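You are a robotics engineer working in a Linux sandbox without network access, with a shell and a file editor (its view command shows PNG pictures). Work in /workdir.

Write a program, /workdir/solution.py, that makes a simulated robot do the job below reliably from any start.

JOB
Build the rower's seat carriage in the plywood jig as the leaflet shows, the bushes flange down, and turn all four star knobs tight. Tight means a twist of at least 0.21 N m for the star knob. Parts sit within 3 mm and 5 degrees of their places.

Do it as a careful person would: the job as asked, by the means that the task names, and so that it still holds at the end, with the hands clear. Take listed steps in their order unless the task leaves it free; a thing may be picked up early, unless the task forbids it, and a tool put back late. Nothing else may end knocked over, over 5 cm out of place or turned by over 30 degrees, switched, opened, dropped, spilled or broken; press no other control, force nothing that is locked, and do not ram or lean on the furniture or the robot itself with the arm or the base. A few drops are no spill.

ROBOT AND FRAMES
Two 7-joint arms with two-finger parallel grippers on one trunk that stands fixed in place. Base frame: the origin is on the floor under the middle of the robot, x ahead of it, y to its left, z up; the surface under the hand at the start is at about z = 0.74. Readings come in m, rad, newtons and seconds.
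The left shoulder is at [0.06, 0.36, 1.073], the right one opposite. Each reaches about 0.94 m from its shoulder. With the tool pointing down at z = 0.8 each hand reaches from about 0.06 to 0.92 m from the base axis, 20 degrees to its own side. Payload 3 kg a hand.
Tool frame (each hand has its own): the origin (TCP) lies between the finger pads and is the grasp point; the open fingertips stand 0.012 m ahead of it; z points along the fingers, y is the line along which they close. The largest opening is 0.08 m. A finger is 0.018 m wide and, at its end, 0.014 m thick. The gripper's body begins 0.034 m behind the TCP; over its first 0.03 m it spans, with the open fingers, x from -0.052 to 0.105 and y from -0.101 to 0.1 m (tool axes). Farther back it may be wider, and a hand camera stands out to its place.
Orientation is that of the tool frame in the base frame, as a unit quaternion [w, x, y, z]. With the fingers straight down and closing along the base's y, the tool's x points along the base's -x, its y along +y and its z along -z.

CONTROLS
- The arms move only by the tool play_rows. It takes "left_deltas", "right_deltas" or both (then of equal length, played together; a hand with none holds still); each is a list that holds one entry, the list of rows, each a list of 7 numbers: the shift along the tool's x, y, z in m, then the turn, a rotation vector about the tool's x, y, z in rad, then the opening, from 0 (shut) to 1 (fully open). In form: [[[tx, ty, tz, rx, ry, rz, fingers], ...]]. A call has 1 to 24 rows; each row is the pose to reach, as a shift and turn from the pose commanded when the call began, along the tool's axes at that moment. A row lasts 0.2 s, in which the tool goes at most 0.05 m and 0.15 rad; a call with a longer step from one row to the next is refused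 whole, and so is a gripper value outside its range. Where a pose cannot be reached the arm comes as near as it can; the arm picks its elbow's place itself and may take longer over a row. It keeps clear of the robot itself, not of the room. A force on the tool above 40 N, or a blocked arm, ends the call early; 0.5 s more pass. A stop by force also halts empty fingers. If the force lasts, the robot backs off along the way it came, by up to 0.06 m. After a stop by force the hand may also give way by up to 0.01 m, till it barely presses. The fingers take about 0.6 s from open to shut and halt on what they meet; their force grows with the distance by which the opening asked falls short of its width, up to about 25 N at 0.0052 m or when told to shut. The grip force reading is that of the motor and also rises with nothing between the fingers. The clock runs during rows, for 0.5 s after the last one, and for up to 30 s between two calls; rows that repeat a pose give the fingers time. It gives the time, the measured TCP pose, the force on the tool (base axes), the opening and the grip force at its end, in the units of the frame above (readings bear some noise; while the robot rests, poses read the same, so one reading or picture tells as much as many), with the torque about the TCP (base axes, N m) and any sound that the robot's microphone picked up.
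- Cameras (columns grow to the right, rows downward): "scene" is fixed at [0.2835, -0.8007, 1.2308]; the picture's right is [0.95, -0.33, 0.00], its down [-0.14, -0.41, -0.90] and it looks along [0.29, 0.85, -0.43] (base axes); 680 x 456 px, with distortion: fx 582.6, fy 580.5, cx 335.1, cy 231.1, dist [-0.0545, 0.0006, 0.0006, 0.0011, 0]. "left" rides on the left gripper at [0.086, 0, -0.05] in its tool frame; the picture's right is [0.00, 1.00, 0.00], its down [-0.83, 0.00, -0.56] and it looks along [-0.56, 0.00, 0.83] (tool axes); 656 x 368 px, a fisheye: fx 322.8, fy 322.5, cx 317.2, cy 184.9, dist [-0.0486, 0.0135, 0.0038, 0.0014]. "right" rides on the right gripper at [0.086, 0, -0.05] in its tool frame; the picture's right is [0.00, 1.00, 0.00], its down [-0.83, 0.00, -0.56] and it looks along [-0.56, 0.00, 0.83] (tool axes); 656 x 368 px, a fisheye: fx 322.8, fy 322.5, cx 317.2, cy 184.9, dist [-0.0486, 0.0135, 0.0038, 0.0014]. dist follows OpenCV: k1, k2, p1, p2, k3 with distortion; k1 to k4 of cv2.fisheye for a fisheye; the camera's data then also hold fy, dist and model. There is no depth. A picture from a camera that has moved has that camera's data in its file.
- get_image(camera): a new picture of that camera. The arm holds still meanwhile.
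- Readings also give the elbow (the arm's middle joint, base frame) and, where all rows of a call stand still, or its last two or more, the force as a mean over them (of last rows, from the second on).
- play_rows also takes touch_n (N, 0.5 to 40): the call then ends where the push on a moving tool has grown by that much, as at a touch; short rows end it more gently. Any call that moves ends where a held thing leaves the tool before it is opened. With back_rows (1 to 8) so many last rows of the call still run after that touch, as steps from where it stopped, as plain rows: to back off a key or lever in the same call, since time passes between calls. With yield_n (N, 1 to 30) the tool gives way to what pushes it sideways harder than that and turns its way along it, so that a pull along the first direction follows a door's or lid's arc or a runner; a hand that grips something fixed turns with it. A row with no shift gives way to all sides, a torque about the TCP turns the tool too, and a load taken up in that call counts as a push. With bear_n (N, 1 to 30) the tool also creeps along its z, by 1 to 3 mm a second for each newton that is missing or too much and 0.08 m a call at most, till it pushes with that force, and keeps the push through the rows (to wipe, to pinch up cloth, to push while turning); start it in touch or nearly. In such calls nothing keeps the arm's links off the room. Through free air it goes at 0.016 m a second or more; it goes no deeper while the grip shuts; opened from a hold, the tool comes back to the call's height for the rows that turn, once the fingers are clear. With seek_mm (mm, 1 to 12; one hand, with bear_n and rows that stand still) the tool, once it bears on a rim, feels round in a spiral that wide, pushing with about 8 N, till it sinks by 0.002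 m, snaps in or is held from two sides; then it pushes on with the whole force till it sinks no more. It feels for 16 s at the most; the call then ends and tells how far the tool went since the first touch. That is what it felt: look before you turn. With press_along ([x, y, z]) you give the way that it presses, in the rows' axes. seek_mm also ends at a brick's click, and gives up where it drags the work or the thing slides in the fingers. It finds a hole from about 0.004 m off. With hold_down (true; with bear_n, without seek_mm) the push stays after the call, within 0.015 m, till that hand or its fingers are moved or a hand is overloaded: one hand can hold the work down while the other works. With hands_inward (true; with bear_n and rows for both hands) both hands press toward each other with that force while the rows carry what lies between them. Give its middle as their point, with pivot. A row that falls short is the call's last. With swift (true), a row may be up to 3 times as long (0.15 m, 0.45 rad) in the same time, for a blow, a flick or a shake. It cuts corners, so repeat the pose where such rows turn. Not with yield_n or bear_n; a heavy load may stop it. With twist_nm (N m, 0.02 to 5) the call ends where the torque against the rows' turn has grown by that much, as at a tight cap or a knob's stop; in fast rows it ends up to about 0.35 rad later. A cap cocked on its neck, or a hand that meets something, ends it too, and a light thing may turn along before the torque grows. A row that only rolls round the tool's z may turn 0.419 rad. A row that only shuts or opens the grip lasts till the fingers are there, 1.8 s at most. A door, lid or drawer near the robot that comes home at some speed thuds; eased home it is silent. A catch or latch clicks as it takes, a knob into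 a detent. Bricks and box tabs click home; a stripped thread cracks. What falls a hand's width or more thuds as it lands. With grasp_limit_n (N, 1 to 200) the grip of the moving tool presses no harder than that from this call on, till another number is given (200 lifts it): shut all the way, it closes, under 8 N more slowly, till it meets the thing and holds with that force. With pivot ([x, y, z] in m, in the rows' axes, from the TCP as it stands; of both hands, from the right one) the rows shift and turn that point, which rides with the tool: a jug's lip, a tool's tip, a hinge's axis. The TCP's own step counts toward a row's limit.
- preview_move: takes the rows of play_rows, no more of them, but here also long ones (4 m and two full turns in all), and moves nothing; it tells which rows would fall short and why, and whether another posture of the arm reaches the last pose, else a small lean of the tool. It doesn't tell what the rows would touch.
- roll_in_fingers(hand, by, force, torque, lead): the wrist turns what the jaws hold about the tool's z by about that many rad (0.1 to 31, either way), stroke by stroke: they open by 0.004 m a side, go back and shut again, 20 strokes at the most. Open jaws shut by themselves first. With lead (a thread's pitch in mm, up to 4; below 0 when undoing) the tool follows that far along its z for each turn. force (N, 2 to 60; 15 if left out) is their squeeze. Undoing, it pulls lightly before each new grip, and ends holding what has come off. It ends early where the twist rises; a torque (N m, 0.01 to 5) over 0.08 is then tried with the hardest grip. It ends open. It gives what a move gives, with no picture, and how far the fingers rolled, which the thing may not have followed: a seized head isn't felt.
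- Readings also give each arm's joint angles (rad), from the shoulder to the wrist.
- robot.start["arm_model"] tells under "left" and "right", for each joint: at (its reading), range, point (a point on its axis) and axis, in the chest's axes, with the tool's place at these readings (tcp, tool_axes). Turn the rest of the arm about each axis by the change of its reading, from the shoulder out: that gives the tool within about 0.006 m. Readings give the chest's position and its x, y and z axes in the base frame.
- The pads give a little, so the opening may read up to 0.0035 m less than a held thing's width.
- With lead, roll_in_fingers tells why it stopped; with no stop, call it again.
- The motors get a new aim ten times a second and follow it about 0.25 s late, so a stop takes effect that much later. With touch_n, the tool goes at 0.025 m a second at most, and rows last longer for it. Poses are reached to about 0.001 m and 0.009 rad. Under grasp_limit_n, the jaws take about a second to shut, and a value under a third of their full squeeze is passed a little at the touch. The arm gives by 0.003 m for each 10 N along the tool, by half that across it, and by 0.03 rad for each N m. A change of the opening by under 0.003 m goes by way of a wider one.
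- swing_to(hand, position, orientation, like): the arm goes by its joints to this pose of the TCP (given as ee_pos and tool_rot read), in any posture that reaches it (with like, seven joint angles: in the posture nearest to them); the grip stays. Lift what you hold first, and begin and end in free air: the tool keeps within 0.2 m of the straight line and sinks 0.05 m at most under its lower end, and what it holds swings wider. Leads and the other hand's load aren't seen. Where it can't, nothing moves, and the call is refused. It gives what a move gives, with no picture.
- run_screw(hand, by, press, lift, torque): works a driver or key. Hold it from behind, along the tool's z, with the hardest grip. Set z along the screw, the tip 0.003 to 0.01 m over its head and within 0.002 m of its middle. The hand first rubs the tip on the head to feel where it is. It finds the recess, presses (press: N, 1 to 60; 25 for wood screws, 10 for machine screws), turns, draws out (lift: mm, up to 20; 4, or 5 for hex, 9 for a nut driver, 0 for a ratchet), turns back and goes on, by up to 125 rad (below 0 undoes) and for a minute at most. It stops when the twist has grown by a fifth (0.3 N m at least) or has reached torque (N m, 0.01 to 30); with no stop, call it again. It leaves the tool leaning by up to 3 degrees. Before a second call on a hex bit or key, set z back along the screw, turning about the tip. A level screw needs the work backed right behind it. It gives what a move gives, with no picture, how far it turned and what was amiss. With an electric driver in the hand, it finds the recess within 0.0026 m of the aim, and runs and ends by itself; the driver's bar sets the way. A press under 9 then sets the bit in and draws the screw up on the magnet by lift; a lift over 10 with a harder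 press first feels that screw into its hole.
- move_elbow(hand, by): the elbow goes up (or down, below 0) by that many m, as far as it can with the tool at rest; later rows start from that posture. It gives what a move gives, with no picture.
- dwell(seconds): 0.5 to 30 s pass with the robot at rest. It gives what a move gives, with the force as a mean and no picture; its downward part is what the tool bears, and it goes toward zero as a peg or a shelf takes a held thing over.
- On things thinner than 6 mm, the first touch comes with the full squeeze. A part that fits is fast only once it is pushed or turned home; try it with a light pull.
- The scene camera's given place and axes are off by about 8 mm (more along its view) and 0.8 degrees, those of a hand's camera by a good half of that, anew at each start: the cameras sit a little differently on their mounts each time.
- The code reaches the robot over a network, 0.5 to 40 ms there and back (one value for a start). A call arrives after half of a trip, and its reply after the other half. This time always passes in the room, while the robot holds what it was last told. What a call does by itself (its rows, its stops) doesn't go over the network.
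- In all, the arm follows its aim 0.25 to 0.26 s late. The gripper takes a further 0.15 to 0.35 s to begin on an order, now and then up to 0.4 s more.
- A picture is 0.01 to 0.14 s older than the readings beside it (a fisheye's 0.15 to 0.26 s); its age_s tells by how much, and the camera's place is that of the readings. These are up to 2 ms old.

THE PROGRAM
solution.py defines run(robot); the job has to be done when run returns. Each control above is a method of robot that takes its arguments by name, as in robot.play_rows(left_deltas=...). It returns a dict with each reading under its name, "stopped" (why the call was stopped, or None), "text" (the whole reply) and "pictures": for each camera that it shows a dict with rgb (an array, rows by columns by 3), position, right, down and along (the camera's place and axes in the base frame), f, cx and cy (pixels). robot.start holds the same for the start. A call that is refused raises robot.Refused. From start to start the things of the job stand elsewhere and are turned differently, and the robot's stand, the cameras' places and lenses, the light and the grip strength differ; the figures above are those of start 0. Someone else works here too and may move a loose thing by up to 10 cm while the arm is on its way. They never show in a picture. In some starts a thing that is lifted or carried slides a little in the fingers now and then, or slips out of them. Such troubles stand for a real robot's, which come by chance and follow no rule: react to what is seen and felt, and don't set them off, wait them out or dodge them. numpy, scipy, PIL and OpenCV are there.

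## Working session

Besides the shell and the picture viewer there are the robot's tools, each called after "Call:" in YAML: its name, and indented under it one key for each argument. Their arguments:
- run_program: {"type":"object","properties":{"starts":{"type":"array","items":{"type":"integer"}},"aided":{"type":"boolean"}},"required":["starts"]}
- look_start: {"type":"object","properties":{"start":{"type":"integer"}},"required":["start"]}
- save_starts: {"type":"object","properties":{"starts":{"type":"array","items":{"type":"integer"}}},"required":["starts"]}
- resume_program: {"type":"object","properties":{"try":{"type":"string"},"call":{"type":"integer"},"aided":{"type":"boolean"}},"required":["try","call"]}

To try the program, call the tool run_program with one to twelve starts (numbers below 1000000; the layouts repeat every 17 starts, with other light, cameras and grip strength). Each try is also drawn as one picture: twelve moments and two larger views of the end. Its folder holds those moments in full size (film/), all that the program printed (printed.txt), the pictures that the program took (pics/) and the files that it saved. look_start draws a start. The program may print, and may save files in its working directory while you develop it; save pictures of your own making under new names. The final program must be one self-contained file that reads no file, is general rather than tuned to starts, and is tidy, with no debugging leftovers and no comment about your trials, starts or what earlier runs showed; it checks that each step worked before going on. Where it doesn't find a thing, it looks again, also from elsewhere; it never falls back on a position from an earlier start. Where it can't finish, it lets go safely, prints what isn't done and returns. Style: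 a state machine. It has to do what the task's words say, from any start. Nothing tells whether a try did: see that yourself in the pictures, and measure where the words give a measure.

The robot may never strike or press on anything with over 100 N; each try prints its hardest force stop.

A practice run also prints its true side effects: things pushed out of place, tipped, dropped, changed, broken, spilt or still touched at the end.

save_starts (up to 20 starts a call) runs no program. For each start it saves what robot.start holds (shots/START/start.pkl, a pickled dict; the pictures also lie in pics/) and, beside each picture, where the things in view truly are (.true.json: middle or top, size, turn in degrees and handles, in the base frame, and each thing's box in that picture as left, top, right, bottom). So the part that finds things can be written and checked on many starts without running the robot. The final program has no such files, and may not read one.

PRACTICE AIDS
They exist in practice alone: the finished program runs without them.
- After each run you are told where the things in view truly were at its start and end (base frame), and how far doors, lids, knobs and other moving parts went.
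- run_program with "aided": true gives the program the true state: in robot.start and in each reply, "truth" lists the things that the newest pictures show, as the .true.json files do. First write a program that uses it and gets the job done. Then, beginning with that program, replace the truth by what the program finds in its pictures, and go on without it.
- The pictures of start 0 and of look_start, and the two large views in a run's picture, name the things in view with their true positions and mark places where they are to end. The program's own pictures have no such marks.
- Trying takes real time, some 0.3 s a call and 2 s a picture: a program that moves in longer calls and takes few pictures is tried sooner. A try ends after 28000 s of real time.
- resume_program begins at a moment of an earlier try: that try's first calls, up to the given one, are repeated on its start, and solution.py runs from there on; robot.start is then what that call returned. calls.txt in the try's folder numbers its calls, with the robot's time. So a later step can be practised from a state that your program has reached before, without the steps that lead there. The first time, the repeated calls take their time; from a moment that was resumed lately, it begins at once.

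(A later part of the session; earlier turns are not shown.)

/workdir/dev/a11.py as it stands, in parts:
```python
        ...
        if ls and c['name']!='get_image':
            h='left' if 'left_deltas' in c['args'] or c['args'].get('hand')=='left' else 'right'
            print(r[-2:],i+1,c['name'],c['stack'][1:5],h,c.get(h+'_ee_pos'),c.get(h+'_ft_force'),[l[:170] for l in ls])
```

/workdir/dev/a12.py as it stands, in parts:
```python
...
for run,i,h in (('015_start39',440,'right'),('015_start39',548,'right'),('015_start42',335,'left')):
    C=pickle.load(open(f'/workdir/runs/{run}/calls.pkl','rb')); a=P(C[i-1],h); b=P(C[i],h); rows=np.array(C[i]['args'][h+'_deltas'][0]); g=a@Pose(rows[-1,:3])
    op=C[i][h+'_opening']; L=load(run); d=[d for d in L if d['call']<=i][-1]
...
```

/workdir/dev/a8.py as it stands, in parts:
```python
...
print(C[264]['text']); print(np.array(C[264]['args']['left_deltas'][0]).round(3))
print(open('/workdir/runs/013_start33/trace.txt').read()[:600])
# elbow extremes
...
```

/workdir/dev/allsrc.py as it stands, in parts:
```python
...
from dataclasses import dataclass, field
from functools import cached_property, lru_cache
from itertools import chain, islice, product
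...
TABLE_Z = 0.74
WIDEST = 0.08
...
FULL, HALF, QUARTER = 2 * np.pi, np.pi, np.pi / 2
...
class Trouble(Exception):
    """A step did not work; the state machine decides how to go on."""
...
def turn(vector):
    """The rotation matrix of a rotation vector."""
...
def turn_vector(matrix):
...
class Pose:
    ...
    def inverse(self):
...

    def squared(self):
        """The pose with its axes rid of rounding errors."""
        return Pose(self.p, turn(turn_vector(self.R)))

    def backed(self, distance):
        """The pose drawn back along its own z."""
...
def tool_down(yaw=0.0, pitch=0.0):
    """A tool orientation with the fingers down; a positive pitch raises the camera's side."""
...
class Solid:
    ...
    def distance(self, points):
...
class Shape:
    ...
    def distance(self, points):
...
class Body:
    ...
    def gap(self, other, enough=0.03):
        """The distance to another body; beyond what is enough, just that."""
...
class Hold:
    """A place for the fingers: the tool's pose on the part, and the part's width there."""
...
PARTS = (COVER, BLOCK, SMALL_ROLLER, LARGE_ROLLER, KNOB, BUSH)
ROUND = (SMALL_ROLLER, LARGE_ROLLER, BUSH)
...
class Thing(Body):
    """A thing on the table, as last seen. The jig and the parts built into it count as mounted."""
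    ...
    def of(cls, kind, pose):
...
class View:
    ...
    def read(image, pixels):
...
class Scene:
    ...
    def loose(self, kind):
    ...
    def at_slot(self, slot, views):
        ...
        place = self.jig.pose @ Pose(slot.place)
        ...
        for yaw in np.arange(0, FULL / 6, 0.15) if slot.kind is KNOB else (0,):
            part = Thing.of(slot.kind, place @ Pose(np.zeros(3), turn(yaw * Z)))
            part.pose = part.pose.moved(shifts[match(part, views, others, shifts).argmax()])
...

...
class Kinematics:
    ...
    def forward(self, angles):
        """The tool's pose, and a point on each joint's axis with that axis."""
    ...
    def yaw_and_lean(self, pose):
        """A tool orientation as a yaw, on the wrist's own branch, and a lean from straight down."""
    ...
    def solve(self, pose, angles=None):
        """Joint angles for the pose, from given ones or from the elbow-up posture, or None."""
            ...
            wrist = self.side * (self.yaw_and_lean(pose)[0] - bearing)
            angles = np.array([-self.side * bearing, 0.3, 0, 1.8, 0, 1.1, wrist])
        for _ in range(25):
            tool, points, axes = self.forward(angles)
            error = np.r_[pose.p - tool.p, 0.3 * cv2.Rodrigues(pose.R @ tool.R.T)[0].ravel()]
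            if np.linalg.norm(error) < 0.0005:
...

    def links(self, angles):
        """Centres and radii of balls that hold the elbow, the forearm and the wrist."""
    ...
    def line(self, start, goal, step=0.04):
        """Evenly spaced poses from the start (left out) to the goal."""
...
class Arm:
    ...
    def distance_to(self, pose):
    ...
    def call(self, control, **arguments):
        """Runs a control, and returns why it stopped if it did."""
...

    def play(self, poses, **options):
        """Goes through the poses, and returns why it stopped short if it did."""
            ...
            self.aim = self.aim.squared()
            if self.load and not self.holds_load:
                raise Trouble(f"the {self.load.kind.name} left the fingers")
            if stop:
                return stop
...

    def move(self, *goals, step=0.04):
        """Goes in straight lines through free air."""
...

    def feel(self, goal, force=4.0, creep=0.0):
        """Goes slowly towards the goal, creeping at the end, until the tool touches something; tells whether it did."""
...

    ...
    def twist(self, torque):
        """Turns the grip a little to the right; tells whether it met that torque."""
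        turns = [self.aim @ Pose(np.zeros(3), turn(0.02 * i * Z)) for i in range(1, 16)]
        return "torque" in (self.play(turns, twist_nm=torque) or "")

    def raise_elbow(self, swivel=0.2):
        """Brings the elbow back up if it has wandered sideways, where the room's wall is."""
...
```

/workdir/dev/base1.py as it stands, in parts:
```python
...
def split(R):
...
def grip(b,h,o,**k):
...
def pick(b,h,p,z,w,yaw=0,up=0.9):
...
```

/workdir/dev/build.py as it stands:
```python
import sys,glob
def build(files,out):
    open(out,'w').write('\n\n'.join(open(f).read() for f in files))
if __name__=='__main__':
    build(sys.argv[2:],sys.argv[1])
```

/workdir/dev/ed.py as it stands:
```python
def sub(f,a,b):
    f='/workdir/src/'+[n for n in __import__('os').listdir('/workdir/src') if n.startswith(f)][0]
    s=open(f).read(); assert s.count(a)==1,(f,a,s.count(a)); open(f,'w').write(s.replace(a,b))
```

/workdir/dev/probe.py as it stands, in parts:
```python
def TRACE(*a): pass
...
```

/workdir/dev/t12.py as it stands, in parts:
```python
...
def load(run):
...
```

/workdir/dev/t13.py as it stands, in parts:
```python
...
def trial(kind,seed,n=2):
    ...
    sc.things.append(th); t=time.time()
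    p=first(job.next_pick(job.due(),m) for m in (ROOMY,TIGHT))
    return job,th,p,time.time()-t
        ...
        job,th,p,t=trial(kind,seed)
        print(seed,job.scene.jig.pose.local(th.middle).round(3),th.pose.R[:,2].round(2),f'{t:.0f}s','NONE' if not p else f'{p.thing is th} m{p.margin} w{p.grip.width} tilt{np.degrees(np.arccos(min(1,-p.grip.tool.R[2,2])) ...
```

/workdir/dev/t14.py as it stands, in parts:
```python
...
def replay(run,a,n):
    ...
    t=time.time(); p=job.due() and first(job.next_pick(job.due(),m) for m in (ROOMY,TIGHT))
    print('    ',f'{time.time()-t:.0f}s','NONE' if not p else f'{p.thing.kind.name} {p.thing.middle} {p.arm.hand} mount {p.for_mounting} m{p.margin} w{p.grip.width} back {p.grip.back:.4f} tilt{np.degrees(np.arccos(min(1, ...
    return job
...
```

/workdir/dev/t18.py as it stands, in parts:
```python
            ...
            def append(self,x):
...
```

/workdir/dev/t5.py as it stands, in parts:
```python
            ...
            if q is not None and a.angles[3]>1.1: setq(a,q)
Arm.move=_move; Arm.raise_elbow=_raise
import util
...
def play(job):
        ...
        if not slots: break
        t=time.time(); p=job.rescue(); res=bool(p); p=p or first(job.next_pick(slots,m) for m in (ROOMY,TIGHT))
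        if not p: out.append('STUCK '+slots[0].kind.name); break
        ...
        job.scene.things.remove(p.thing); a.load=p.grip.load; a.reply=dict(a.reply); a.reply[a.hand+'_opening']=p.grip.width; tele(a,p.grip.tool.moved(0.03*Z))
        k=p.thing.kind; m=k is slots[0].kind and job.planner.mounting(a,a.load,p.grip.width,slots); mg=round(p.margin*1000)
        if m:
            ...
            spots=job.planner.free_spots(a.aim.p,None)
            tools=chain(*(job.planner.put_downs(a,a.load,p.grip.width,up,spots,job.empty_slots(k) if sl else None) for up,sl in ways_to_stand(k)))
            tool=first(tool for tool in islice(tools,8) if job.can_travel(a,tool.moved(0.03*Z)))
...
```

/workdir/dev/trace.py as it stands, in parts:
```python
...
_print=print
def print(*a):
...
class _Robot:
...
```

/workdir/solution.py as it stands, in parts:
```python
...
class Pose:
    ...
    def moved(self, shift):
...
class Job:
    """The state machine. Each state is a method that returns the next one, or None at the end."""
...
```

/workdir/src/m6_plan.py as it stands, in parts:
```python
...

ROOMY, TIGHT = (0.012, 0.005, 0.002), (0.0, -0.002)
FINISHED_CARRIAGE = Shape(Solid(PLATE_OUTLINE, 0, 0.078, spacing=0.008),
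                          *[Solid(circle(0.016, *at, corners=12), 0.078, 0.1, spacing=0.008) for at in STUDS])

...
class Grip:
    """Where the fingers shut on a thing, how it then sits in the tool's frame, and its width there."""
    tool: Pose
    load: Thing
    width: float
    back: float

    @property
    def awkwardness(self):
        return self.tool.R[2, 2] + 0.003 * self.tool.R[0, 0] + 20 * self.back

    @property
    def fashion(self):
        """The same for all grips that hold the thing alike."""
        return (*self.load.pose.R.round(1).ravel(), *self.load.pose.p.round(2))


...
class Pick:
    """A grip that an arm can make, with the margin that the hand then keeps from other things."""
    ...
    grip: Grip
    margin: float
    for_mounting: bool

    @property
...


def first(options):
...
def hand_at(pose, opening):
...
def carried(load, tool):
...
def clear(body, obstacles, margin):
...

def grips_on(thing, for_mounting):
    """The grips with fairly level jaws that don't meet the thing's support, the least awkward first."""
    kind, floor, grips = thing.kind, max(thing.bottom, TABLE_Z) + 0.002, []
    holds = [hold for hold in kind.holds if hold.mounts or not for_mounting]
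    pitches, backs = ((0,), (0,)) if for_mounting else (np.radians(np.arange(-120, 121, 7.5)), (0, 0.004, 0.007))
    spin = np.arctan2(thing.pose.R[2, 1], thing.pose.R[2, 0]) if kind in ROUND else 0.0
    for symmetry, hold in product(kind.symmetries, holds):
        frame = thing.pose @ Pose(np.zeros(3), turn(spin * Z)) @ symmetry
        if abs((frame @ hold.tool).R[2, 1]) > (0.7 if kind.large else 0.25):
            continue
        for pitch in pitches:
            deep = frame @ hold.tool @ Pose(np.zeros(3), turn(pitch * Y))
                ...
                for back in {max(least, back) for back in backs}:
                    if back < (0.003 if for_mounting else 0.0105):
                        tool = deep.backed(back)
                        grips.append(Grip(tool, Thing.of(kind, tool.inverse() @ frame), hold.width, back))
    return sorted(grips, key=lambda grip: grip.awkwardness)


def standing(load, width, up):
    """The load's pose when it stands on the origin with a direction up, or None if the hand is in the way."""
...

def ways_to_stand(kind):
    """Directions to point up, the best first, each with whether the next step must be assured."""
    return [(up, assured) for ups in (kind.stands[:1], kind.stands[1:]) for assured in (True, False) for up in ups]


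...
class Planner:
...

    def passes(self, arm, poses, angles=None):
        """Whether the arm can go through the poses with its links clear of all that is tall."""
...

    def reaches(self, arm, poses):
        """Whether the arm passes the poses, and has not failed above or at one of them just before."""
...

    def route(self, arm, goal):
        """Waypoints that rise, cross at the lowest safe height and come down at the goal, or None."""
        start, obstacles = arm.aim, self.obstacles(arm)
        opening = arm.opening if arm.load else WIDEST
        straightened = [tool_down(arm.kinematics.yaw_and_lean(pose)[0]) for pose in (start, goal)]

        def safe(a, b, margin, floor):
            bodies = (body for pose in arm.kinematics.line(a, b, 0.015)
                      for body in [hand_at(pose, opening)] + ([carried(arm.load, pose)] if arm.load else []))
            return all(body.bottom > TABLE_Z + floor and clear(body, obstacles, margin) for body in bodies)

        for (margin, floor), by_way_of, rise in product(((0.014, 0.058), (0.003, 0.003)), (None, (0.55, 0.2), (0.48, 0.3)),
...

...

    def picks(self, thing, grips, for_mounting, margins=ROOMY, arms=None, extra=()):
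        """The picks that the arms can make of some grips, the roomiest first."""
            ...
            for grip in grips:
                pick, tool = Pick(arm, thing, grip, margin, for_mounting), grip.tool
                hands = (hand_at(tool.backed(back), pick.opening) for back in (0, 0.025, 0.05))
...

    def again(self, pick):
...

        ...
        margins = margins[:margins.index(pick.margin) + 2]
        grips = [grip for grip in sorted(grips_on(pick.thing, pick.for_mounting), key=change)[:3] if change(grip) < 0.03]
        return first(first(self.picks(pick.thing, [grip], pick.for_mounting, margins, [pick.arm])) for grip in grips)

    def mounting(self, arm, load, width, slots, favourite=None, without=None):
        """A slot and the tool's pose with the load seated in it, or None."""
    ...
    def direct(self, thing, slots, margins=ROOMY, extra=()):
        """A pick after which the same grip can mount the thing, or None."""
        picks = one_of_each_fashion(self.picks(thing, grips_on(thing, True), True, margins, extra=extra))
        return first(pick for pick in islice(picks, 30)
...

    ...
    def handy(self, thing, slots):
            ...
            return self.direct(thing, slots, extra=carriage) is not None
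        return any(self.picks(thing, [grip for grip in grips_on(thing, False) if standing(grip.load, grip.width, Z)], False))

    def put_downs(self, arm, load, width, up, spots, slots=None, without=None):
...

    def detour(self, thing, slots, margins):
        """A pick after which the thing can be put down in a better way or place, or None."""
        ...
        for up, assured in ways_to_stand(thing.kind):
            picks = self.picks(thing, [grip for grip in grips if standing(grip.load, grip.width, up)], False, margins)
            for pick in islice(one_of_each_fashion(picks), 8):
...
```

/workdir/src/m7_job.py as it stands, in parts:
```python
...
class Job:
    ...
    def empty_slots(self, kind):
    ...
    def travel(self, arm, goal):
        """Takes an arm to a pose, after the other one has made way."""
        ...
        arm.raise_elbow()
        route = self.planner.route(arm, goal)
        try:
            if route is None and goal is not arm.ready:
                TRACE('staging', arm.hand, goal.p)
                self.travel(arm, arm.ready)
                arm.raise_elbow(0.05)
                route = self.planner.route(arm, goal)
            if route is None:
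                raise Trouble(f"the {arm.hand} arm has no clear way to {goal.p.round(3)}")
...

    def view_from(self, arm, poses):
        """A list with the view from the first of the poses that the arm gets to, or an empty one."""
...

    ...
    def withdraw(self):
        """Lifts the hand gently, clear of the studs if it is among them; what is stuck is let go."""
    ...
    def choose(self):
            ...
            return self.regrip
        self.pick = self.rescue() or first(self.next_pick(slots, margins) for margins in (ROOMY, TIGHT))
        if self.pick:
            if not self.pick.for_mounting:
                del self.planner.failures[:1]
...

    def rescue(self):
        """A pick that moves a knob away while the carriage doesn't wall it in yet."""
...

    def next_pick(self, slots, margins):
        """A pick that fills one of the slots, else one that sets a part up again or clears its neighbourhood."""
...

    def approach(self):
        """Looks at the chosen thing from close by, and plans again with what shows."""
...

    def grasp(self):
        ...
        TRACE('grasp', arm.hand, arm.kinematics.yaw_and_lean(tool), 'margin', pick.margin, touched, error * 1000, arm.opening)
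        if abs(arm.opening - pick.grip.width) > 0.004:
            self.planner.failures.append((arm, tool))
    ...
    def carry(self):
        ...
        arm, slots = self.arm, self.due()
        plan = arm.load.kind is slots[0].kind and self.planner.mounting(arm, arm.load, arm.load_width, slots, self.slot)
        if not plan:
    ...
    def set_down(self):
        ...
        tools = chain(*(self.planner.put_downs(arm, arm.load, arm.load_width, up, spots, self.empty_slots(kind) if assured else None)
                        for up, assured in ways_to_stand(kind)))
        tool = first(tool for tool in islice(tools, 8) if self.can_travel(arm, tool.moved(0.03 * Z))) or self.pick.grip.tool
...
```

```bash
cd /workdir/dev; cat > a14.py <<'E'
from t12 import *
# real slip-outs: where and when
for r in sorted(glob.glob('../runs/01[2-9]_*/calls.pkl')+glob.glob('../runs/0[2-9]*_*/calls.pkl')):
    C=pickle.load(open(r,'rb')); tr=open(r.replace('calls.pkl','trace.txt')).read().split('\n')
    for n,l in enumerate(tr):
        if 'left the fingers' in l and not any('DROP' in x for x in tr[max(0,n-3):n]):
            i=int(l.split(' c')[1].split(']')[0])-1; c=C[i]; h='left' if 'left_deltas' in c['args'] else 'right'
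            j=max(k for k in range(i) if 'shut' in C[k]['stack'])
            print(r[8:19],l.split('>>>')[1][:45],h,'grasp',np.round(C[j][h+'_ee_pos'],3),'prev',np.round(C[i-1].get(h+'_ee_pos',0),3),'at',np.round(c[h+'_ee_pos'],3),'dt',round(c['clock']-C[j]['clock'],1),len(c['args'][h+'_deltas'][0]),(c['stopped'] or '')[:40])
E
python3 a14.py | cut -c1-240; python3 - <<'E'
from t12 import *
L=load('016_start46'); print([t for d in L[-18:] for t in d['truth'] if t['name']=='star knob' and t['centre'][2]<0.8][:1]); print([(x[0],x[1],x[2][:,2]) for x in L[-1]['things'] if x[0]=='star knob' and not x[3]])
E
```

```text
[{'name': 'star knob', 'centre': [0.646, 0.258, 0.754], 'size': [0.032, 0.029, 0.022], 'yaw': 33.0, 'tilt': 66, 'foot_top_z': [0.73, 0.778]}]
[('star knob', array([0.6374, 0.2617, 0.7483]), array([ 0.8103, -0.3711,  0.4536]))]Traceback (most recent call last):
  File "/workdir/dev/a14.py", line 4, in <module>
    C=pickle.load(open(r,'rb')); tr=open(r.replace('calls.pkl','trace.txt')).read().split('\n')
                                    ~~~~^^^^^^^^^^^^^^^^^^^^^^^^^^^^^^^^^^^^
FileNotFoundError: [Errno 2] No such file or directory: '../runs/012_start16/trace.txt'
```

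```bash
cd /workdir/dev; sed -i 's/01\[2-9\]/01[3-9]/' a14.py; python3 a14.py 2>&1 | cut -c1-240
```

```text
013_start19  In carry: the bush left the fingers. left grasp [0.815 0.416 0.78 ] prev [0.815 0.417 0.809] at [ 0.684 -0.074  0.884] dt 6.6 15 stopped in row 15 (left hand): the held 
013_start20  In carry: the large roller left the fingers. right grasp [ 0.482 -0.115  0.778] prev [ 0.481 -0.117  0.807] at [ 0.61  -0.052  0.878] dt 4.2 8 stopped in row 8 (right hand): the held 
013_start33  In carry: the small roller left the fingers. left grasp [ 0.578 -0.227  0.778] prev [ 0.577 -0.227  0.807] at [ 0.6   -0.127  0.892] dt 4.2 10 stopped in row 7 (left hand): the held t
015_start34  In grasp: the bush left the fingers. left grasp [0.622 0.322 0.78 ] prev [0.622 0.322 0.78 ] at [0.621 0.322 0.811] dt 2.1 8 
015_start34  In carry: the bush left the fingers. left grasp [0.823 0.236 0.779] prev [0.823 0.235 0.808] at [0.732 0.131 0.872] dt 4.1 10 stopped in row 7 (left hand): the held t
015_start34  In set_down: the bush left the fingers. left grasp [0.774 0.237 0.764] prev 0 at [0.666 0.168 0.891] dt 6.4 24 stopped in row 12 (left hand): the held 
015_start37  In carry: the star knob left the fingers. left grasp [0.713 0.444 0.767] prev [0.713 0.444 0.796] at [0.698 0.232 0.89 ] dt 4.9 16 stopped in row 10 (left hand): the held 
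015_start42  In carry: the bush left the fingers. left grasp [0.592 0.465 0.78 ] prev [0.591 0.466 0.81 ] at [0.669 0.149 0.887] dt 5.5 11 stopped in row 11 (left hand): the held 
016_start51  In carry: the bush left the fingers. left grasp [0.823 0.236 0.78 ] prev [0.823 0.236 0.81 ] at [0.619 0.004 0.89 ] dt 5.0 10 
016_start51  In carry: the star knob left the fingers. left grasp [0.506 0.335 0.758] prev [0.506 0.335 0.788] at [0.617 0.106 0.866] dt 5.6 12 stopped in row 12 (left hand): the held 
016_start52  In carry: the seat block left the fingers. left grasp [0.488 0.307 0.779] prev [0.488 0.307 0.809] at [0.533 0.249 0.89 ] dt 5.3 24 stopped in row 11 (left hand): the held 
016_start56  In carry: the small roller left the fingers. left grasp [0.736 0.02  0.777] prev [0.737 0.02  0.808] at [0.664 0.077 0.872] dt 5.7 12 stopped in row 8 (left hand): the held t
016_start58  In carry: the large roller left the fingers. right grasp [ 0.629 -0.433  0.777] prev [ 0.629 -0.432  0.807] at [ 0.713 -0.064  0.879] dt 5.6 14 stopped in row 13 (right hand): the held
```

```bash
cd /workdir/dev; (timeout 280 python3 t13.py 'large roller' 0 25 > o1.txt 2>&1;  timeout 280 python3 t13.py 'seat block' 0 25 > o3.txt 2>&1) &  timeout 500 python3 t13.py 'small roller' 0 30 > o2.txt; wait; for f in o1 o2 o3; do wc -l $f.txt; grep -v "True m0.0[01]" $f.txt; done
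```

```text
25 o1.txt
30 o2.txt
5 [-0.032 -0.002  0.036] [-0.44 -0.9   0.  ] 15s True m0.0 w0.028 tilt8
11 [-0.039  0.005  0.036] [-0.52 -0.85  0.  ] 15s True m0.0 w0.028 tilt0
23 [0.023 0.007 0.036] [ 0.33 -0.94  0.  ] 15s True m0.0 w0.028 tilt8
25 o3.txt
11 [-0.033 -0.     0.033] [-0.22  0.97  0.  ] 12s NONE
```

```bash
cd /workdir/dev; cp -r ../src src_v3; python3 - <<'E'
from ed import sub
# purposes
sub('m6','''ROOMY, TIGHT = (0.012, 0.005, 0.002), (0.0, -0.002)
''','''ROOMY, TIGHT = (0.012, 0.005, 0.002), (0.0, -0.002)
Purpose = Enum("Purpose", "MOUNT STAND SHIFT")
''')
sub('m0','from functools','from enum import Enum\nfrom functools')
sub('m6','''    """Where the fingers shut on a thing, how it then sits in the tool's frame, and its width there."""
    tool: Pose
    load: Thing
    width: float
    back: float
''','''    """Where the fingers shut on a thing, how it then sits in the tool's frame, and its width there.

    A grip serves to mount the thing, to stand it up anew, or merely to shift it into the open.
    """
    purpose: Purpose
    tool: Pose
    load: Thing
    width: float
    back: float

    @property
    def slack(self):
        return 0.013 if self.purpose is Purpose.SHIFT else 0.004
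''')
sub('m6','''    margin: float
    for_mounting: bool
''','''    margin: float
''')
sub('m6','''def grips_on(thing, for_mounting):
    """The grips with fairly level jaws that don't meet the thing's support, the least awkward first."""
    kind, floor, grips = thing.kind, max(thing.bottom, TABLE_Z) + 0.002, []
    holds = [hold for hold in kind.holds if hold.mounts or not for_mounting]
    pitches, backs = ((0,), (0,)) if for_mounting else (np.radians(np.arange(-120, 121, 7.5)), (0, 0.004, 0.007))
    spin = np.arctan2(thing.pose.R[2, 1], thing.pose.R[2, 0]) if kind in ROUND else 0.0
    for symmetry, hold in product(kind.symmetries, holds):
        frame = thing.pose @ Pose(np.zeros(3), turn(spin * Z)) @ symmetry
        if abs((frame @ hold.tool).R[2, 1]) > (0.7 if kind.large else 0.25):
            continue
''','''def holds_on(thing, purpose):
    """The holds with fairly level jaws, each with the one of the thing's like poses that it refers to."""
    kind, pose = thing.kind, thing.pose
    if purpose is Purpose.SHIFT:
        tools = [pose.inverse() @ Pose(thing.middle, tool_down(FULL * i / 24)) for i in range(24)]
        return [(pose, Hold(tool, kind.holds[0].width + 0.004, False)) for tool in tools]
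    if kind in ROUND:
        pose = pose.spun(np.arctan2(pose.R[2, 1], pose.R[2, 0]))
    return [(pose @ symmetry, hold) for symmetry, hold in product(kind.symmetries, kind.holds)
            if (hold.mounts or purpose is Purpose.STAND)
            and abs((pose @ symmetry @ hold.tool).R[2, 1]) < (0.7 if kind.large else 0.25)]


def grips_on(thing, purpose):
    """The grips that don't meet the thing's support, the least awkward first."""
    floor, grips = max(thing.bottom, TABLE_Z) + 0.002, []
    pitches, backs, most = np.radians(np.arange(-120, 121, 7.5)), (0, 0.004, 0.007), 0.0105
    if purpose is Purpose.MOUNT:
        pitches, backs, most = (0,), (0,), 0.003
    for frame, hold in holds_on(thing, purpose):
''')
sub('m6','''                    if back < (0.003 if for_mounting else 0.0105):
                        tool = deep.backed(back)
                        grips.append(Grip(tool, Thing.of(kind, tool.inverse() @ frame), hold.width, back))
''','''                    if back < most:
                        tool = deep.backed(back)
                        load = Thing.of(thing.kind, tool.inverse() @ frame)
                        grips.append(Grip(purpose, tool, load, hold.width, back))
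''')
sub('m1','''    def squared(self):''','''    def spun(self, angle):
        """The pose turned about its own z."""
        return Pose(self.p, self.R @ turn(angle * Z))

    def squared(self):''')
sub('m4','thing.pose @ Pose(np.zeros(3), turn(spin * Z))','thing.pose.spun(spin)')
sub('m4','place @ Pose(np.zeros(3), turn(yaw * Z))','place.spun(yaw)')
sub('m5','self.aim @ Pose(np.zeros(3), turn(0.02 * i * Z))','self.aim.spun(0.02 * i)')
sub('m6','''def ways_to_stand(kind):
    """Directions to point up, the best first, each with whether the next step must be assured."""
    return [(up, assured) for ups in (kind.stands[:1], kind.stands[1:]) for assured in (True, False) for up in ups]
''','''def ways_to_stand(thing, purpose):
    """Directions to point up, the best first, each with whether the next step must be assured."""
    if purpose is Purpose.SHIFT:
        return [(thing.pose.R[2], False)]
    stands = thing.kind.stands
    return [(up, assured) for ups in (stands[:1], stands[1:]) for assured in (True, False) for up in ups]
''')
sub('m6','def picks(self, thing, grips, for_mounting, margins','def picks(self, thing, grips, margins')
sub('m6','Pick(arm, thing, grip, margin, for_mounting)','Pick(arm, thing, grip, margin)')
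sub('m6','grips_on(pick.thing, pick.for_mounting)','grips_on(pick.thing, pick.grip.purpose)')
sub('m6','[grip], pick.for_mounting, margins','[grip], margins')
sub('m6','grips_on(thing, True), True, margins','grips_on(thing, Purpose.MOUNT), margins')
sub('m6','''        return any(self.picks(thing, [grip for grip in grips_on(thing, False) if standing(grip.load, grip.width, Z)], False))''',
'''        grips = [grip for grip in grips_on(thing, Purpose.STAND) if standing(grip.load, grip.width, Z)]
        return any(self.picks(thing, grips))''')
sub('m6','def detour(self, thing, slots, margins):','def detour(self, thing, slots, margins, purpose=Purpose.STAND):')
sub('m6','''grips_on(thing, False)
        for up, assured in ways_to_stand(thing.kind):''','''grips_on(thing, purpose)
        for up, assured in ways_to_stand(thing, purpose):''')
sub('m6','grip.width, up)], False, margins)','grip.width, up)], margins)')
sub('m7','''        self.pick = self.rescue() or first(self.next_pick(slots, margins) for margins in (ROOMY, TIGHT))
        if self.pick:
            if not self.pick.for_mounting:''','''        self.pick = self.rescue() or self.next_pick(slots)
        if self.pick:
            if self.pick.grip.purpose is not Purpose.MOUNT:''')
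s=open('../src/m7_job.py').read(); a=s.index('    def next_pick'); b=s.index('    def approach')
s=s[:a]+'''    def next_pick(self, slots):
        """A pick that fills one of the slots, else one that sets a part up again or makes room round it."""
        planner = self.planner
        things = sorted(self.scene.loose(slots[0].kind), key=lambda thing: self.arm.distance_to(thing.pose))
        neighbours = [other for thing in things for kind in PARTS for other in self.scene.loose(kind)
                      if other not in things and thing.gap(other, 0.08) < 0.08]

        def options():
            for margins in (ROOMY, TIGHT):
                yield from (planner.direct(thing, slots, margins) for thing in things)
                yield from (planner.detour(thing, self.empty_slots(thing.kind), margins) for thing in things + neighbours)
            yield from (planner.detour(thing, slots, ROOMY + TIGHT, Purpose.SHIFT) for thing in things)

        return first(options())

'''+s[b:]
open('../src/m7_job.py','w').write(s)
sub('m7','abs(arm.opening - pick.grip.width) > 0.004','abs(arm.opening - pick.grip.width) > pick.grip.slack')
sub('m7','''        plan = arm.load.kind is slots[0].kind and self.planner.mounting(''','''        suits = arm.load.kind is slots[0].kind and self.pick.grip.purpose is not Purpose.SHIFT
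        plan = suits and self.planner.mounting(''')
sub('m7','for up, assured in ways_to_stand(kind)))','for up, assured in ways_to_stand(self.pick.thing, self.pick.grip.purpose)))')
# routes
sub('m5','''            angles = np.array([-self.side * bearing, 0.3, 0, 1.8, 0, 1.1, wrist])
''','''            angles = np.array([-self.side * bearing, 0.3, 0, 1.8, 0, 1.1, wrist])
        else:
            angles = np.clip(angles, self.low, self.high)
''')
sub('m5','''    def feel(self''','''    def swing_to(self, goal):
        """Goes by the joints to a pose in free air, into the elbow-up posture."""
        *xyz, w = Rotation.from_matrix(goal.R).as_quat().tolist()
        stop = self.call("swing_to", hand=self.hand, position=goal.p.tolist(), orientation=[w, *xyz],
                         like=self.kinematics.solve(goal).tolist())
        TRACE('swung', stop, (self.pose.p - goal.p) * 1000, turn_vector(self.pose.R @ goal.R.T), self.angles, self.kinematics.solve(goal))
        self.aim = self.pose if stop else goal
        self.check_load()
        if stop:
            raise Trouble(f"the {self.hand} arm stopped in its swing: {stop}")

    def feel(self''')
sub('m5','''            if self.load and not self.holds_load:
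                raise Trouble(f"the {self.load.kind.name} left the fingers")
''','''            self.check_load()
''')
sub('m5','''    def play(self''','''    def check_load(self):
        if self.load and not self.holds_load:
            raise Trouble(f"the {self.load.kind.name} left the fingers")

    def play(self''')
s=open('../src/m6_plan.py').read(); a=s.index('    def passes'); b=s.index('    def reaches')
s=s[:a]+'''    def elbow_room(self, arm, angles):
        """How far the arm's links keep from the table and from all that is tall."""
        centres, radii = arm.kinematics.links(angles)
        gaps = [body.distance(centres) for body in self.obstacles(arm) if body.shape.radius > 0.1]
        return (np.min([centres[:, 2] - TABLE_Z - 0.005, *gaps], axis=0) - radii).min()

    def passes(self, arm, poses, angles=None):
        """Whether the arm can go through the poses with room for its links, or no less than it has."""
        least = 0.005 if angles is None else min(0.005, self.elbow_room(arm, angles) - 0.002)
        for pose in poses:
            angles = arm.kinematics.solve(pose, angles)
            if angles is None or self.elbow_room(arm, angles) < least:
                return False
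        return True

    def free(self, arm, poses, margin, floor):
        """Whether the hand and its load keep a margin from all things, and a height over the table."""
        obstacles, opening = self.obstacles(arm), arm.opening if arm.load else WIDEST
        bodies = (body for pose in poses
                  for body in [hand_at(pose, opening)] + ([carried(arm.load, pose)] if arm.load else []))
        return all(body.bottom > TABLE_Z + floor and clear(body, obstacles, margin) for body in bodies)

    def swings(self, arm, goal):
        """Whether the arm has room to go by its joints to the goal."""
        postures = np.linspace(arm.angles, arm.kinematics.solve(goal), 30)
        room = [self.elbow_room(arm, angles) for angles in postures]
        return min(room) > min(0.005, room[0] - 0.002) \\
            and self.free(arm, [arm.kinematics.forward(angles)[0] for angles in postures], 0.015, 0.05)

'''+s[b:]
open('../src/m6_plan.py','w').write(s)
sub('m6','''        start, obstacles = arm.aim, self.obstacles(arm)
        opening = arm.opening if arm.load else WIDEST
        straightened = [tool_down(arm.kinematics.yaw_and_lean(pose)[0]) for pose in (start, goal)]

        def safe(a, b, margin, floor):
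            bodies = (body for pose in arm.kinematics.line(a, b, 0.015)
                      for body in [hand_at(pose, opening)] + ([carried(arm.load, pose)] if arm.load else []))
            return all(body.bottom > TABLE_Z + floor and clear(body, obstacles, margin) for body in bodies)
''','''        start = arm.aim
        straightened = [tool_down(arm.kinematics.yaw_and_lean(pose)[0]) for pose in (start, goal)]

        def safe(a, b, margin, floor):
            return self.free(arm, arm.kinematics.line(a, b, 0.015), margin, floor)
''')
sub('m7','''        route = self.planner.route(arm, goal)
        try:
            if route is None and goal is not arm.ready:
                TRACE('staging', arm.hand, goal.p)
                self.travel(arm, arm.ready)
                arm.raise_elbow(0.05)
                route = self.planner.route(arm, goal)
''','''        route = self.planner.route(arm, goal)
        try:
            if route is None:
                TRACE('staging', arm.hand, goal.p)
                self.get_ready()
                route = self.planner.route(arm, goal)
''')
sub('m7','''    def view_from(''','''    def get_ready(self):
        """Brings the working arm over the middle of its side, into the posture that plans start from."""
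        arm = self.arm
        route = self.planner.route(arm, arm.ready)
        if route is None:
            self.withdraw()
        else:
            arm.move(*route)
        if self.planner.swings(arm, arm.ready):
            arm.swing_to(arm.ready)

    def view_from(''')
E
sed -i 's/first(job.next_pick(slots,m) for m in (ROOMY,TIGHT))/job.next_pick(slots)/; s/first(job.next_pick(job.due(),m) for m in (ROOMY,TIGHT))/job.next_pick(job.due())/; s/p.for_mounting/(p.grip.purpose is Purpose.MOUNT)/g; s/ways_to_stand(k)/ways_to_stand(p.thing,p.grip.purpose)/' t5.py t13.py t14.py
sed -i "s/m=k is slots\[0\].kind and/m=k is slots[0].kind and p.grip.purpose is not Purpose.SHIFT and/; s/^Arm.move=_move;/Arm.swing_to=lambda a,P: tele(a,P,True); Job.withdraw=lambda j: None; Arm.move=_move;/" t5.py
sed -i "s/{p.thing is th} m/{p.thing is th} {p.grip.purpose.name} m/" t13.py
(timeout 500 python3 t5.py 0 5 7 12 16 > o1.txt 2>&1;  python3 t13.py bush 0 1 >> o1.txt; python3 t13.py 'seat block' 11 12 >> o1.txt) & for s in 0 4 5 9 10 13 15 16 28 32; do timeout 100 python3 t13.py 'star knob' $s $((s+1)); done; wait; cut -c1-400 o1.txt
```

```text
0 [0.013 0.165 0.02 ] [-0. -0. -1.] 15s True STAND m0.002 w0.031 tilt45
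4 [0.003 0.181 0.02 ] [ 0. -0. -1.] 6s True STAND m0.002 w0.031 tilt45
5 [-0.02  0.18  0.02] [-0. -0. -1.] 11s True STAND m0.002 w0.031 tilt45
9 [-0.064  0.039  0.089] [-0. -0. -1.] 19s True STAND m0.002 w0.031 tilt45
10 [-0.015  0.177  0.024] [-0.89 -0.46  0.  ] 14s True SHIFT m0.005 w0.0325 tilt0
13 [-0.027  0.007  0.089] [ 0. -0. -1.] 5s NONE
15 [-0.005  0.182  0.024] [-0.98 -0.2   0.  ] 15s True SHIFT m0.005 w0.0325 tilt0
16 [ 0.081 -0.033  0.023] [-0.  0. -1.] 3s NONE
28 [-0.047 -0.123  0.023] [-0.  0. -1.] 13s True STAND m0.002 w0.031 tilt45
32 [ 0.005 -0.041  0.091] [-0.82 -0.36  0.45] 22s True SHIFT m0.002 w0.0325 tilt0
0 10s views9+9 buL buL buL buL laR laR smR smR seL coR stL5 stL stL [star knob left m12 [0.89 0.38] tilt 15->15 at [ 0.46 -0.  ] up 1.0 1s] stR views9+9
5 12s views9+9 [rescue star knob left m2 [0.66 0.25] tilt 3->45 at [0.42 0.24] up 1.0 1s] buL buL buL [bush left m5 [0.71 0.24] tilt 3->3 at [ 0.7  -0.12] up -0.1 3s] [bush right m2 [ 0.7  -0.12] tilt 12->82 at [ 0.46 -0.24] up 1.0 1s] buR laR laL smL smR seL coR stL stL5 stL stL views9+9
7 12s views9+9 [rescue star knob right m12 [ 0.58 -0.04] tilt 8->8 at [ 0.5  -0.08] up 1.0 1s] [rescue star knob left m12 [0.85 0.02] tilt 22->23 at [ 0.42 -0.2 ] up 1.0 1s] buL buL buL [bush left m12 [0.65 0.4 ] tilt 12->82 at [0.42 0.16] up 1.0 1s] buR laR laR smR smR seR coR stR stR stL [star knob left m5 [0.94 0.35] tilt 38->38 at [ 0.5 -0. ] up 1.0 2s] stR views9+9
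12 12s views9+9 [rescue star knob left m5 [0.73 0.16] tilt 7->8 at [0.42 0.04] up 1.0 3s] buL buL buL buL laR laR smR smR seL [cover plate right m12 [ 0.76 -0.26] tilt 3->8 at [ 0.58 -0.16] up 1.0 1s] coR stL stL5 stL stR5 views9+9
16 13s views9+9 buL buL [bush left m12 [0.66 0.41] tilt 2->3 at [ 0.5 -0. ] up -0.1 1s] [bush right m5 [ 0.5 -0. ] tilt 12->82 at [ 0.42 -0.2 ] up 1.0 1s] buR [bush left m12 [0.89 0.21] tilt 15->15 at [ 0.5 -0. ] up 1.0 2s] buR laR laL* smR smR seL coR* stR stL stL stL views9+9
0 [-0.062 -0.03   0.031] [ 0.77 -0.63 -0.08] 13s True SHIFT m-0.002 w0.018000000000000002 tilt7
11 [-0.033 -0.     0.033] [-0.22  0.97  0.  ] 23s NONE
```

```bash
cd /workdir/dev; python3 - <<'E'
from ed import sub
sub('m1','''    axis = np.cross(a, b)
''','''    axis = np.cross(a, b) + 1e-8 * Y
''')
E
for s in 13 16; do timeout 100 python3 t13.py 'star knob' $s $((s+1)); done
cat > probe2.py <<'E'
def run(robot):
    _STATE['out']=open('trace.txt','w')
    job=_STATE['job']=Job(_Robot(robot)); a=job.arms[0]
    for arm in job.arms: arm.move(arm.park)
    def show(tag): _print(tag,a.pose.p,a.angles,a.reply['clock'],a.reply['stopped'],flush=True)
    for x in (0.7751,0.782):
        P=Pose(np.array([x,0.0882,0.9308]),turn([0.2332,0.082,0])@tool_down(-1.2168))
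        try: a.move(P)
        except Trouble as t: _print(t)
        show('stretched'); r=job.planner.route(a,a.ready); _print('route',r is not None,'swings',job.planner.swings(a,a.ready))
        try: a.move(*r)
        except Trouble as t: _print(t)
        show('ready'); a.swing_to(a.ready); show('swung'); _print(a.reply['text'][:300]); a.move(a.park); show('park')
    a.move(P); show('stretched'); a.swing_to(a.ready); show('swung'); a.move(a.ready.moved(0.01*Z)); show('moved')
    a.move(Pose(np.array([0.4,-0.1,0.95]),tool_down(-2.8,0.8))); show('across'); _print('swings',job.planner.swings(a,a.ready)); a.swing_to(a.ready); show('swung'); a.move(a.park); show('park')
E
cd ..; python3 dev/build.py solution.py src/m*.py dev/trace.py dev/probe2.py
```

```text
13 [-0.027  0.007  0.089] [ 0. -0. -1.] 13s True SHIFT m0.0 w0.0325 tilt0
16 [ 0.081 -0.033  0.023] [-0.  0. -1.] 10s NONE
```

Call:
run_program:
  starts: [53]
  aided: true

```text
start 53: the program crashed; ended at 16 s after 7 calls; force stops 0; side effects: none; picture: runs/017_start53/film.png
truly, at the start (base frame, m): flanged bush middle [0.717, 0.266, 0.775], turned -42.0 degrees; large roller middle [0.72, -0.461, 0.764], turned 87.0 degrees; flanged bush middle [0.777, 0.082, 0.766], turned -139.0 degrees; large roller middle [0.502, -0.122, 0.764], turned 12.0 degrees; flanged bush middle [0.816, 0.416, 0.766], turned 151.0 degrees; small roller middle [0.589, -0.236, 0.764], turned 75.0 degrees; flanged bush middle [0.719, 0.473, 0.766], turned 8.0 degrees; small roller middle [0.505, -0.218, 0.764], turned -140.0 degrees; seat block middle [0.583, 0.268, 0.766], turned -75.0 degrees; cover plate middle [0.888, -0.34, 0.76], turned 80.0 degrees; star knob middle [0.701, 0.182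, 0.76], turned -12.0 degrees; star knob middle [0.791, -0.008, 0.751], turned -128.0 degrees; star knob middle [0.807, 0.24, 0.751], turned -134.0 degrees; star knob middle [0.805, 0.173, 0.751], turned 10.0 degrees; axle plate middle [0.657, 0.0, 0.789], turned -90.0 degrees; peg board middle [0.695, 0.284, 0.752], turned -94.0 degrees
truly, at the end (base frame, m): flanged bush middle [0.717, 0.266, 0.775], turned -42.0 degrees; large roller middle [0.72, -0.461, 0.764], turned 87.0 degrees; flanged bush middle [0.777, 0.082, 0.766], turned -139.0 degrees; large roller middle [0.502, -0.122, 0.764], turned 12.0 degrees; flanged bush middle [0.816, 0.416, 0.766], turned 151.0 degrees; small roller middle [0.589, -0.236, 0.764], turned 75.0 degrees; flanged bush middle [0.719, 0.473, 0.766], turned 8.0 degrees; small roller middle [0.505, -0.218, 0.764], turned -140.0 degrees; seat block middle [0.583, 0.268, 0.766], turned -75.0 degrees; cover plate middle [0.888, -0.34, 0.76], turned 80.0 degrees; star knob middle [0.701, 0.182, 0.76], turned -12.0 degrees; star knob middle [0.791, -0.008, 0.751], turned -128.0 degrees; star knob middle [0.807, 0.24, 0.751], turned -134.0 degrees; star knob middle [0.805, 0.173, 0.751], turned 10.0 degrees; leaflet middle [0.968, 0.095, 0.873], turned -89.0 degrees; axle plate middle [0.657, 0.0, 0.789], turned -90.0 degrees
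stretched [0.7746 0.0903 0.9312] [ 0.354  1.094  0.133  0.686 -0.291  1.543 -0.757] 6.8 None
route True swings True
ready [0.5973 0.3282 0.9816] [ 0.082  0.08  -0.023  2.217  0.005  0.841  0.056] 9.9 None
swung [0.6    0.3298 0.98  ] [ 0.08   0.091 -0.024  2.208  0.005  0.841  0.052] 10.7 None
clock: 10.7
left_ee_pos: [0.6, 0.3298, 0.98]
left_tool_rot: [0.001, 0.0, 1.0, -0.001]
left_ft_force: [-0.3, -0.2, 0.7]
left_ft_torque: [-0.01, -0.04, -0.02]
left_opening: 0.08
left_gripper_force: 0.0
left_joint angles: [0.08, 0.091, -0.024, 2.208, 0.005, 0.841, 0.052]
left_elbow: [0.1717, 0.3533, 1.
park [0.3607 0.3603 1.0503] [ 0.04  -0.803 -0.04   2.831 -0.031  1.108  0.024] 12.7 None
stretched [0.7809 0.091  0.9276] [ 0.386  1.211  0.073  0.48  -0.25   1.623 -0.792] 16.4 None
route False swings True
Traceback (most recent call last):
  File "solution.py", line 1938, in run
    try: a.move(*r)
         ~~~~~~^^^^
TypeError: <run_path>.Arm.move() argument after * must be an iterable, not NoneType
```

```bash
cd /workdir/dev; python3 - <<'E'
from ed import sub
sub('m6','''            if all(safe(a, b, margin, floor) for a, b in legs[1:-1]) and safe(*legs[-1], margin / 3, 0.001) \\
                    and self.passes(arm, [pose for leg in legs for pose in arm.kinematics.line(*leg)], arm.angles):
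                return [b for a, b in legs if np.linalg.norm(a.p - b.p) + np.abs(a.R - b.R).max() > 1e-5]
''','''            moves = [(a, b) for a, b in legs if np.linalg.norm(a.p - b.p) + np.abs(a.R - b.R).max() > 1e-5]
            if all(safe(a, b, margin, floor) for a, b in legs[1:-1]) and safe(*legs[-1], margin / 3, 0.001) \\
                    and self.passes(arm, [pose for move in moves for pose in arm.kinematics.line(*move)], arm.angles):
                return [b for a, b in moves]
''')
E
sed -i 's/try: a.move(\*r)/try: a.move(*(r or [a.ready]))/' probe2.py; cd ..; python3 dev/build.py solution.py src/m*.py dev/trace.py dev/probe2.py
```

```text
(no output)
```

Call:
run_program:
  starts: [53]
  aided: true

```text
start 53: the program ran to its end; ended at 45 s after 17 calls; force stops 0; side effects: none; picture: runs/018_start53/film.png
truly, at the start (base frame, m): flanged bush middle [0.717, 0.266, 0.775], turned -42.0 degrees; large roller middle [0.72, -0.461, 0.764], turned 87.0 degrees; flanged bush middle [0.777, 0.082, 0.766], turned -139.0 degrees; large roller middle [0.502, -0.122, 0.764], turned 12.0 degrees; flanged bush middle [0.816, 0.416, 0.766], turned 151.0 degrees; small roller middle [0.589, -0.236, 0.764], turned 75.0 degrees; flanged bush middle [0.719, 0.473, 0.766], turned 8.0 degrees; small roller middle [0.505, -0.218, 0.764], turned -140.0 degrees; seat block middle [0.583, 0.268, 0.766], turned -75.0 degrees; cover plate middle [0.888, -0.34, 0.76], turned 80.0 degrees; star knob middle [0.701, 0.182, 0.76], turned -12.0 degrees; star knob middle [0.791, -0.008, 0.751], turned -128.0 degrees; star knob middle [0.807, 0.24, 0.751], turned -134.0 degrees; star knob middle [0.805, 0.173, 0.751], turned 10.0 degrees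; axle plate middle [0.657, 0.0, 0.789], turned -90.0 degrees; peg board middle [0.695, 0.284, 0.752], turned -94.0 degrees
truly, at the end (base frame, m): flanged bush middle [0.717, 0.266, 0.775], turned -42.0 degrees; large roller middle [0.72, -0.461, 0.764], turned 87.0 degrees; flanged bush middle [0.777, 0.082, 0.766], turned -139.0 degrees; large roller middle [0.502, -0.122, 0.764], turned 12.0 degrees; flanged bush middle [0.816, 0.416, 0.766], turned 151.0 degrees; small roller middle [0.589, -0.236, 0.764], turned 75.0 degrees; flanged bush middle [0.719, 0.473, 0.766], turned 8.0 degrees; small roller middle [0.505, -0.218, 0.764], turned -140.0 degrees; seat block middle [0.583, 0.268, 0.766], turned -75.0 degrees; cover plate middle [0.888, -0.34, 0.76], turned 80.0 degrees; star knob middle [0.701, 0.182, 0.76], turned -12.0 degrees; star knob middle [0.791, -0.008, 0.751], turned -128.0 degrees; star knob middle [0.807, 0.24, 0.751], turned -134.0 degrees; star knob middle [0.805, 0.173, 0.751], turned 10.0 degrees
stretched [0.7747 0.0901 0.9305] [ 0.356  1.093  0.133  0.689 -0.293  1.541 -0.75 ] 7.1 None
route True swings True
ready [0.597  0.3283 0.9813] [ 0.079  0.08  -0.021  2.215  0.005  0.845  0.056] 9.9 None
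swung [0.6    0.3301 0.9802] [ 0.077  0.093 -0.023  2.204  0.005  0.85   0.052] 10.7 None
clock: 10.7
left_ee_pos: [0.6, 0.3301, 0.9802]
left_tool_rot: [-0.002, 0.0, 1.0, -0.001]
left_ft_force: [-0.4, -0.2, 0.7]
left_ft_torque: [-0.01, -0.04, -0.02]
left_opening: 0.08
left_gripper_force: 0.0
left_joint angles: [0.077, 0.093, -0.023, 2.204, 0.005, 0.85, 0.052]
left_elbow: [0.1727, 0.3533,
park [0.3623 0.3599 1.0518] [ 0.04  -0.789 -0.038  2.817 -0.03   1.117  0.024] 13.4 None
stretched [0.7821 0.0902 0.9295] [ 0.3    1.239  0.408  0.457 -0.559  1.649 -0.74 ] 17.9 None
route True swings True
ready [0.6012 0.3279 0.9804] [-0.199  0.098  0.26   2.199 -0.031  0.85   0.08 ] 21.7 None
swung [0.6002 0.33   0.9802] [0.042 0.093 0.014 2.203 0.002 0.848 0.054] 23.6 None
clock: 23.6
left_ee_pos: [0.6002, 0.33, 0.9802]
left_tool_rot: [-0.001, 0.0, 1.0, -0.001]
left_ft_force: [-0.3, 0.1, -0.6]
left_ft_torque: [0.02, 0.02, 0.0]
left_opening: 0.08
left_gripper_force: 0.1
left_joint angles: [0.042, 0.093, 0.014, 2.203, 0.002, 0.848, 0.054]
left_elbow: [0.1735, 0.3562, 1.
park [0.3585 0.3589 1.0488] [ 0.017 -0.803 -0.014  2.833 -0.009  1.112  0.012] 25.7 None
stretched [0.779  0.0886 0.9318] [ 0.37   1.197  0.136  0.496 -0.305  1.627 -0.775] 29.7 None
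swung [0.6003 0.3298 0.9803] [ 0.099  0.089 -0.044  2.208  0.005  0.843  0.054] 33.1 None
moved [0.6    0.3297 0.99  ] [ 0.099  0.075 -0.044  2.197  0.003  0.869  0.054] 33.9 None
across [ 0.4004 -0.1009  0.9498] [ 0.649  0.29   0.499  2.135 -1.161  1.068 -0.901] 40.1 None
swings True
swung [0.5998 0.331  0.9802] [ 0.014  0.089  0.04   2.208 -0.005  0.843  0.063] 42.6 None
park [0.3598 0.3595 1.0514] [ 0.024 -0.801 -0.023  2.826 -0.019  1.117  0.019] 45.3 None
```

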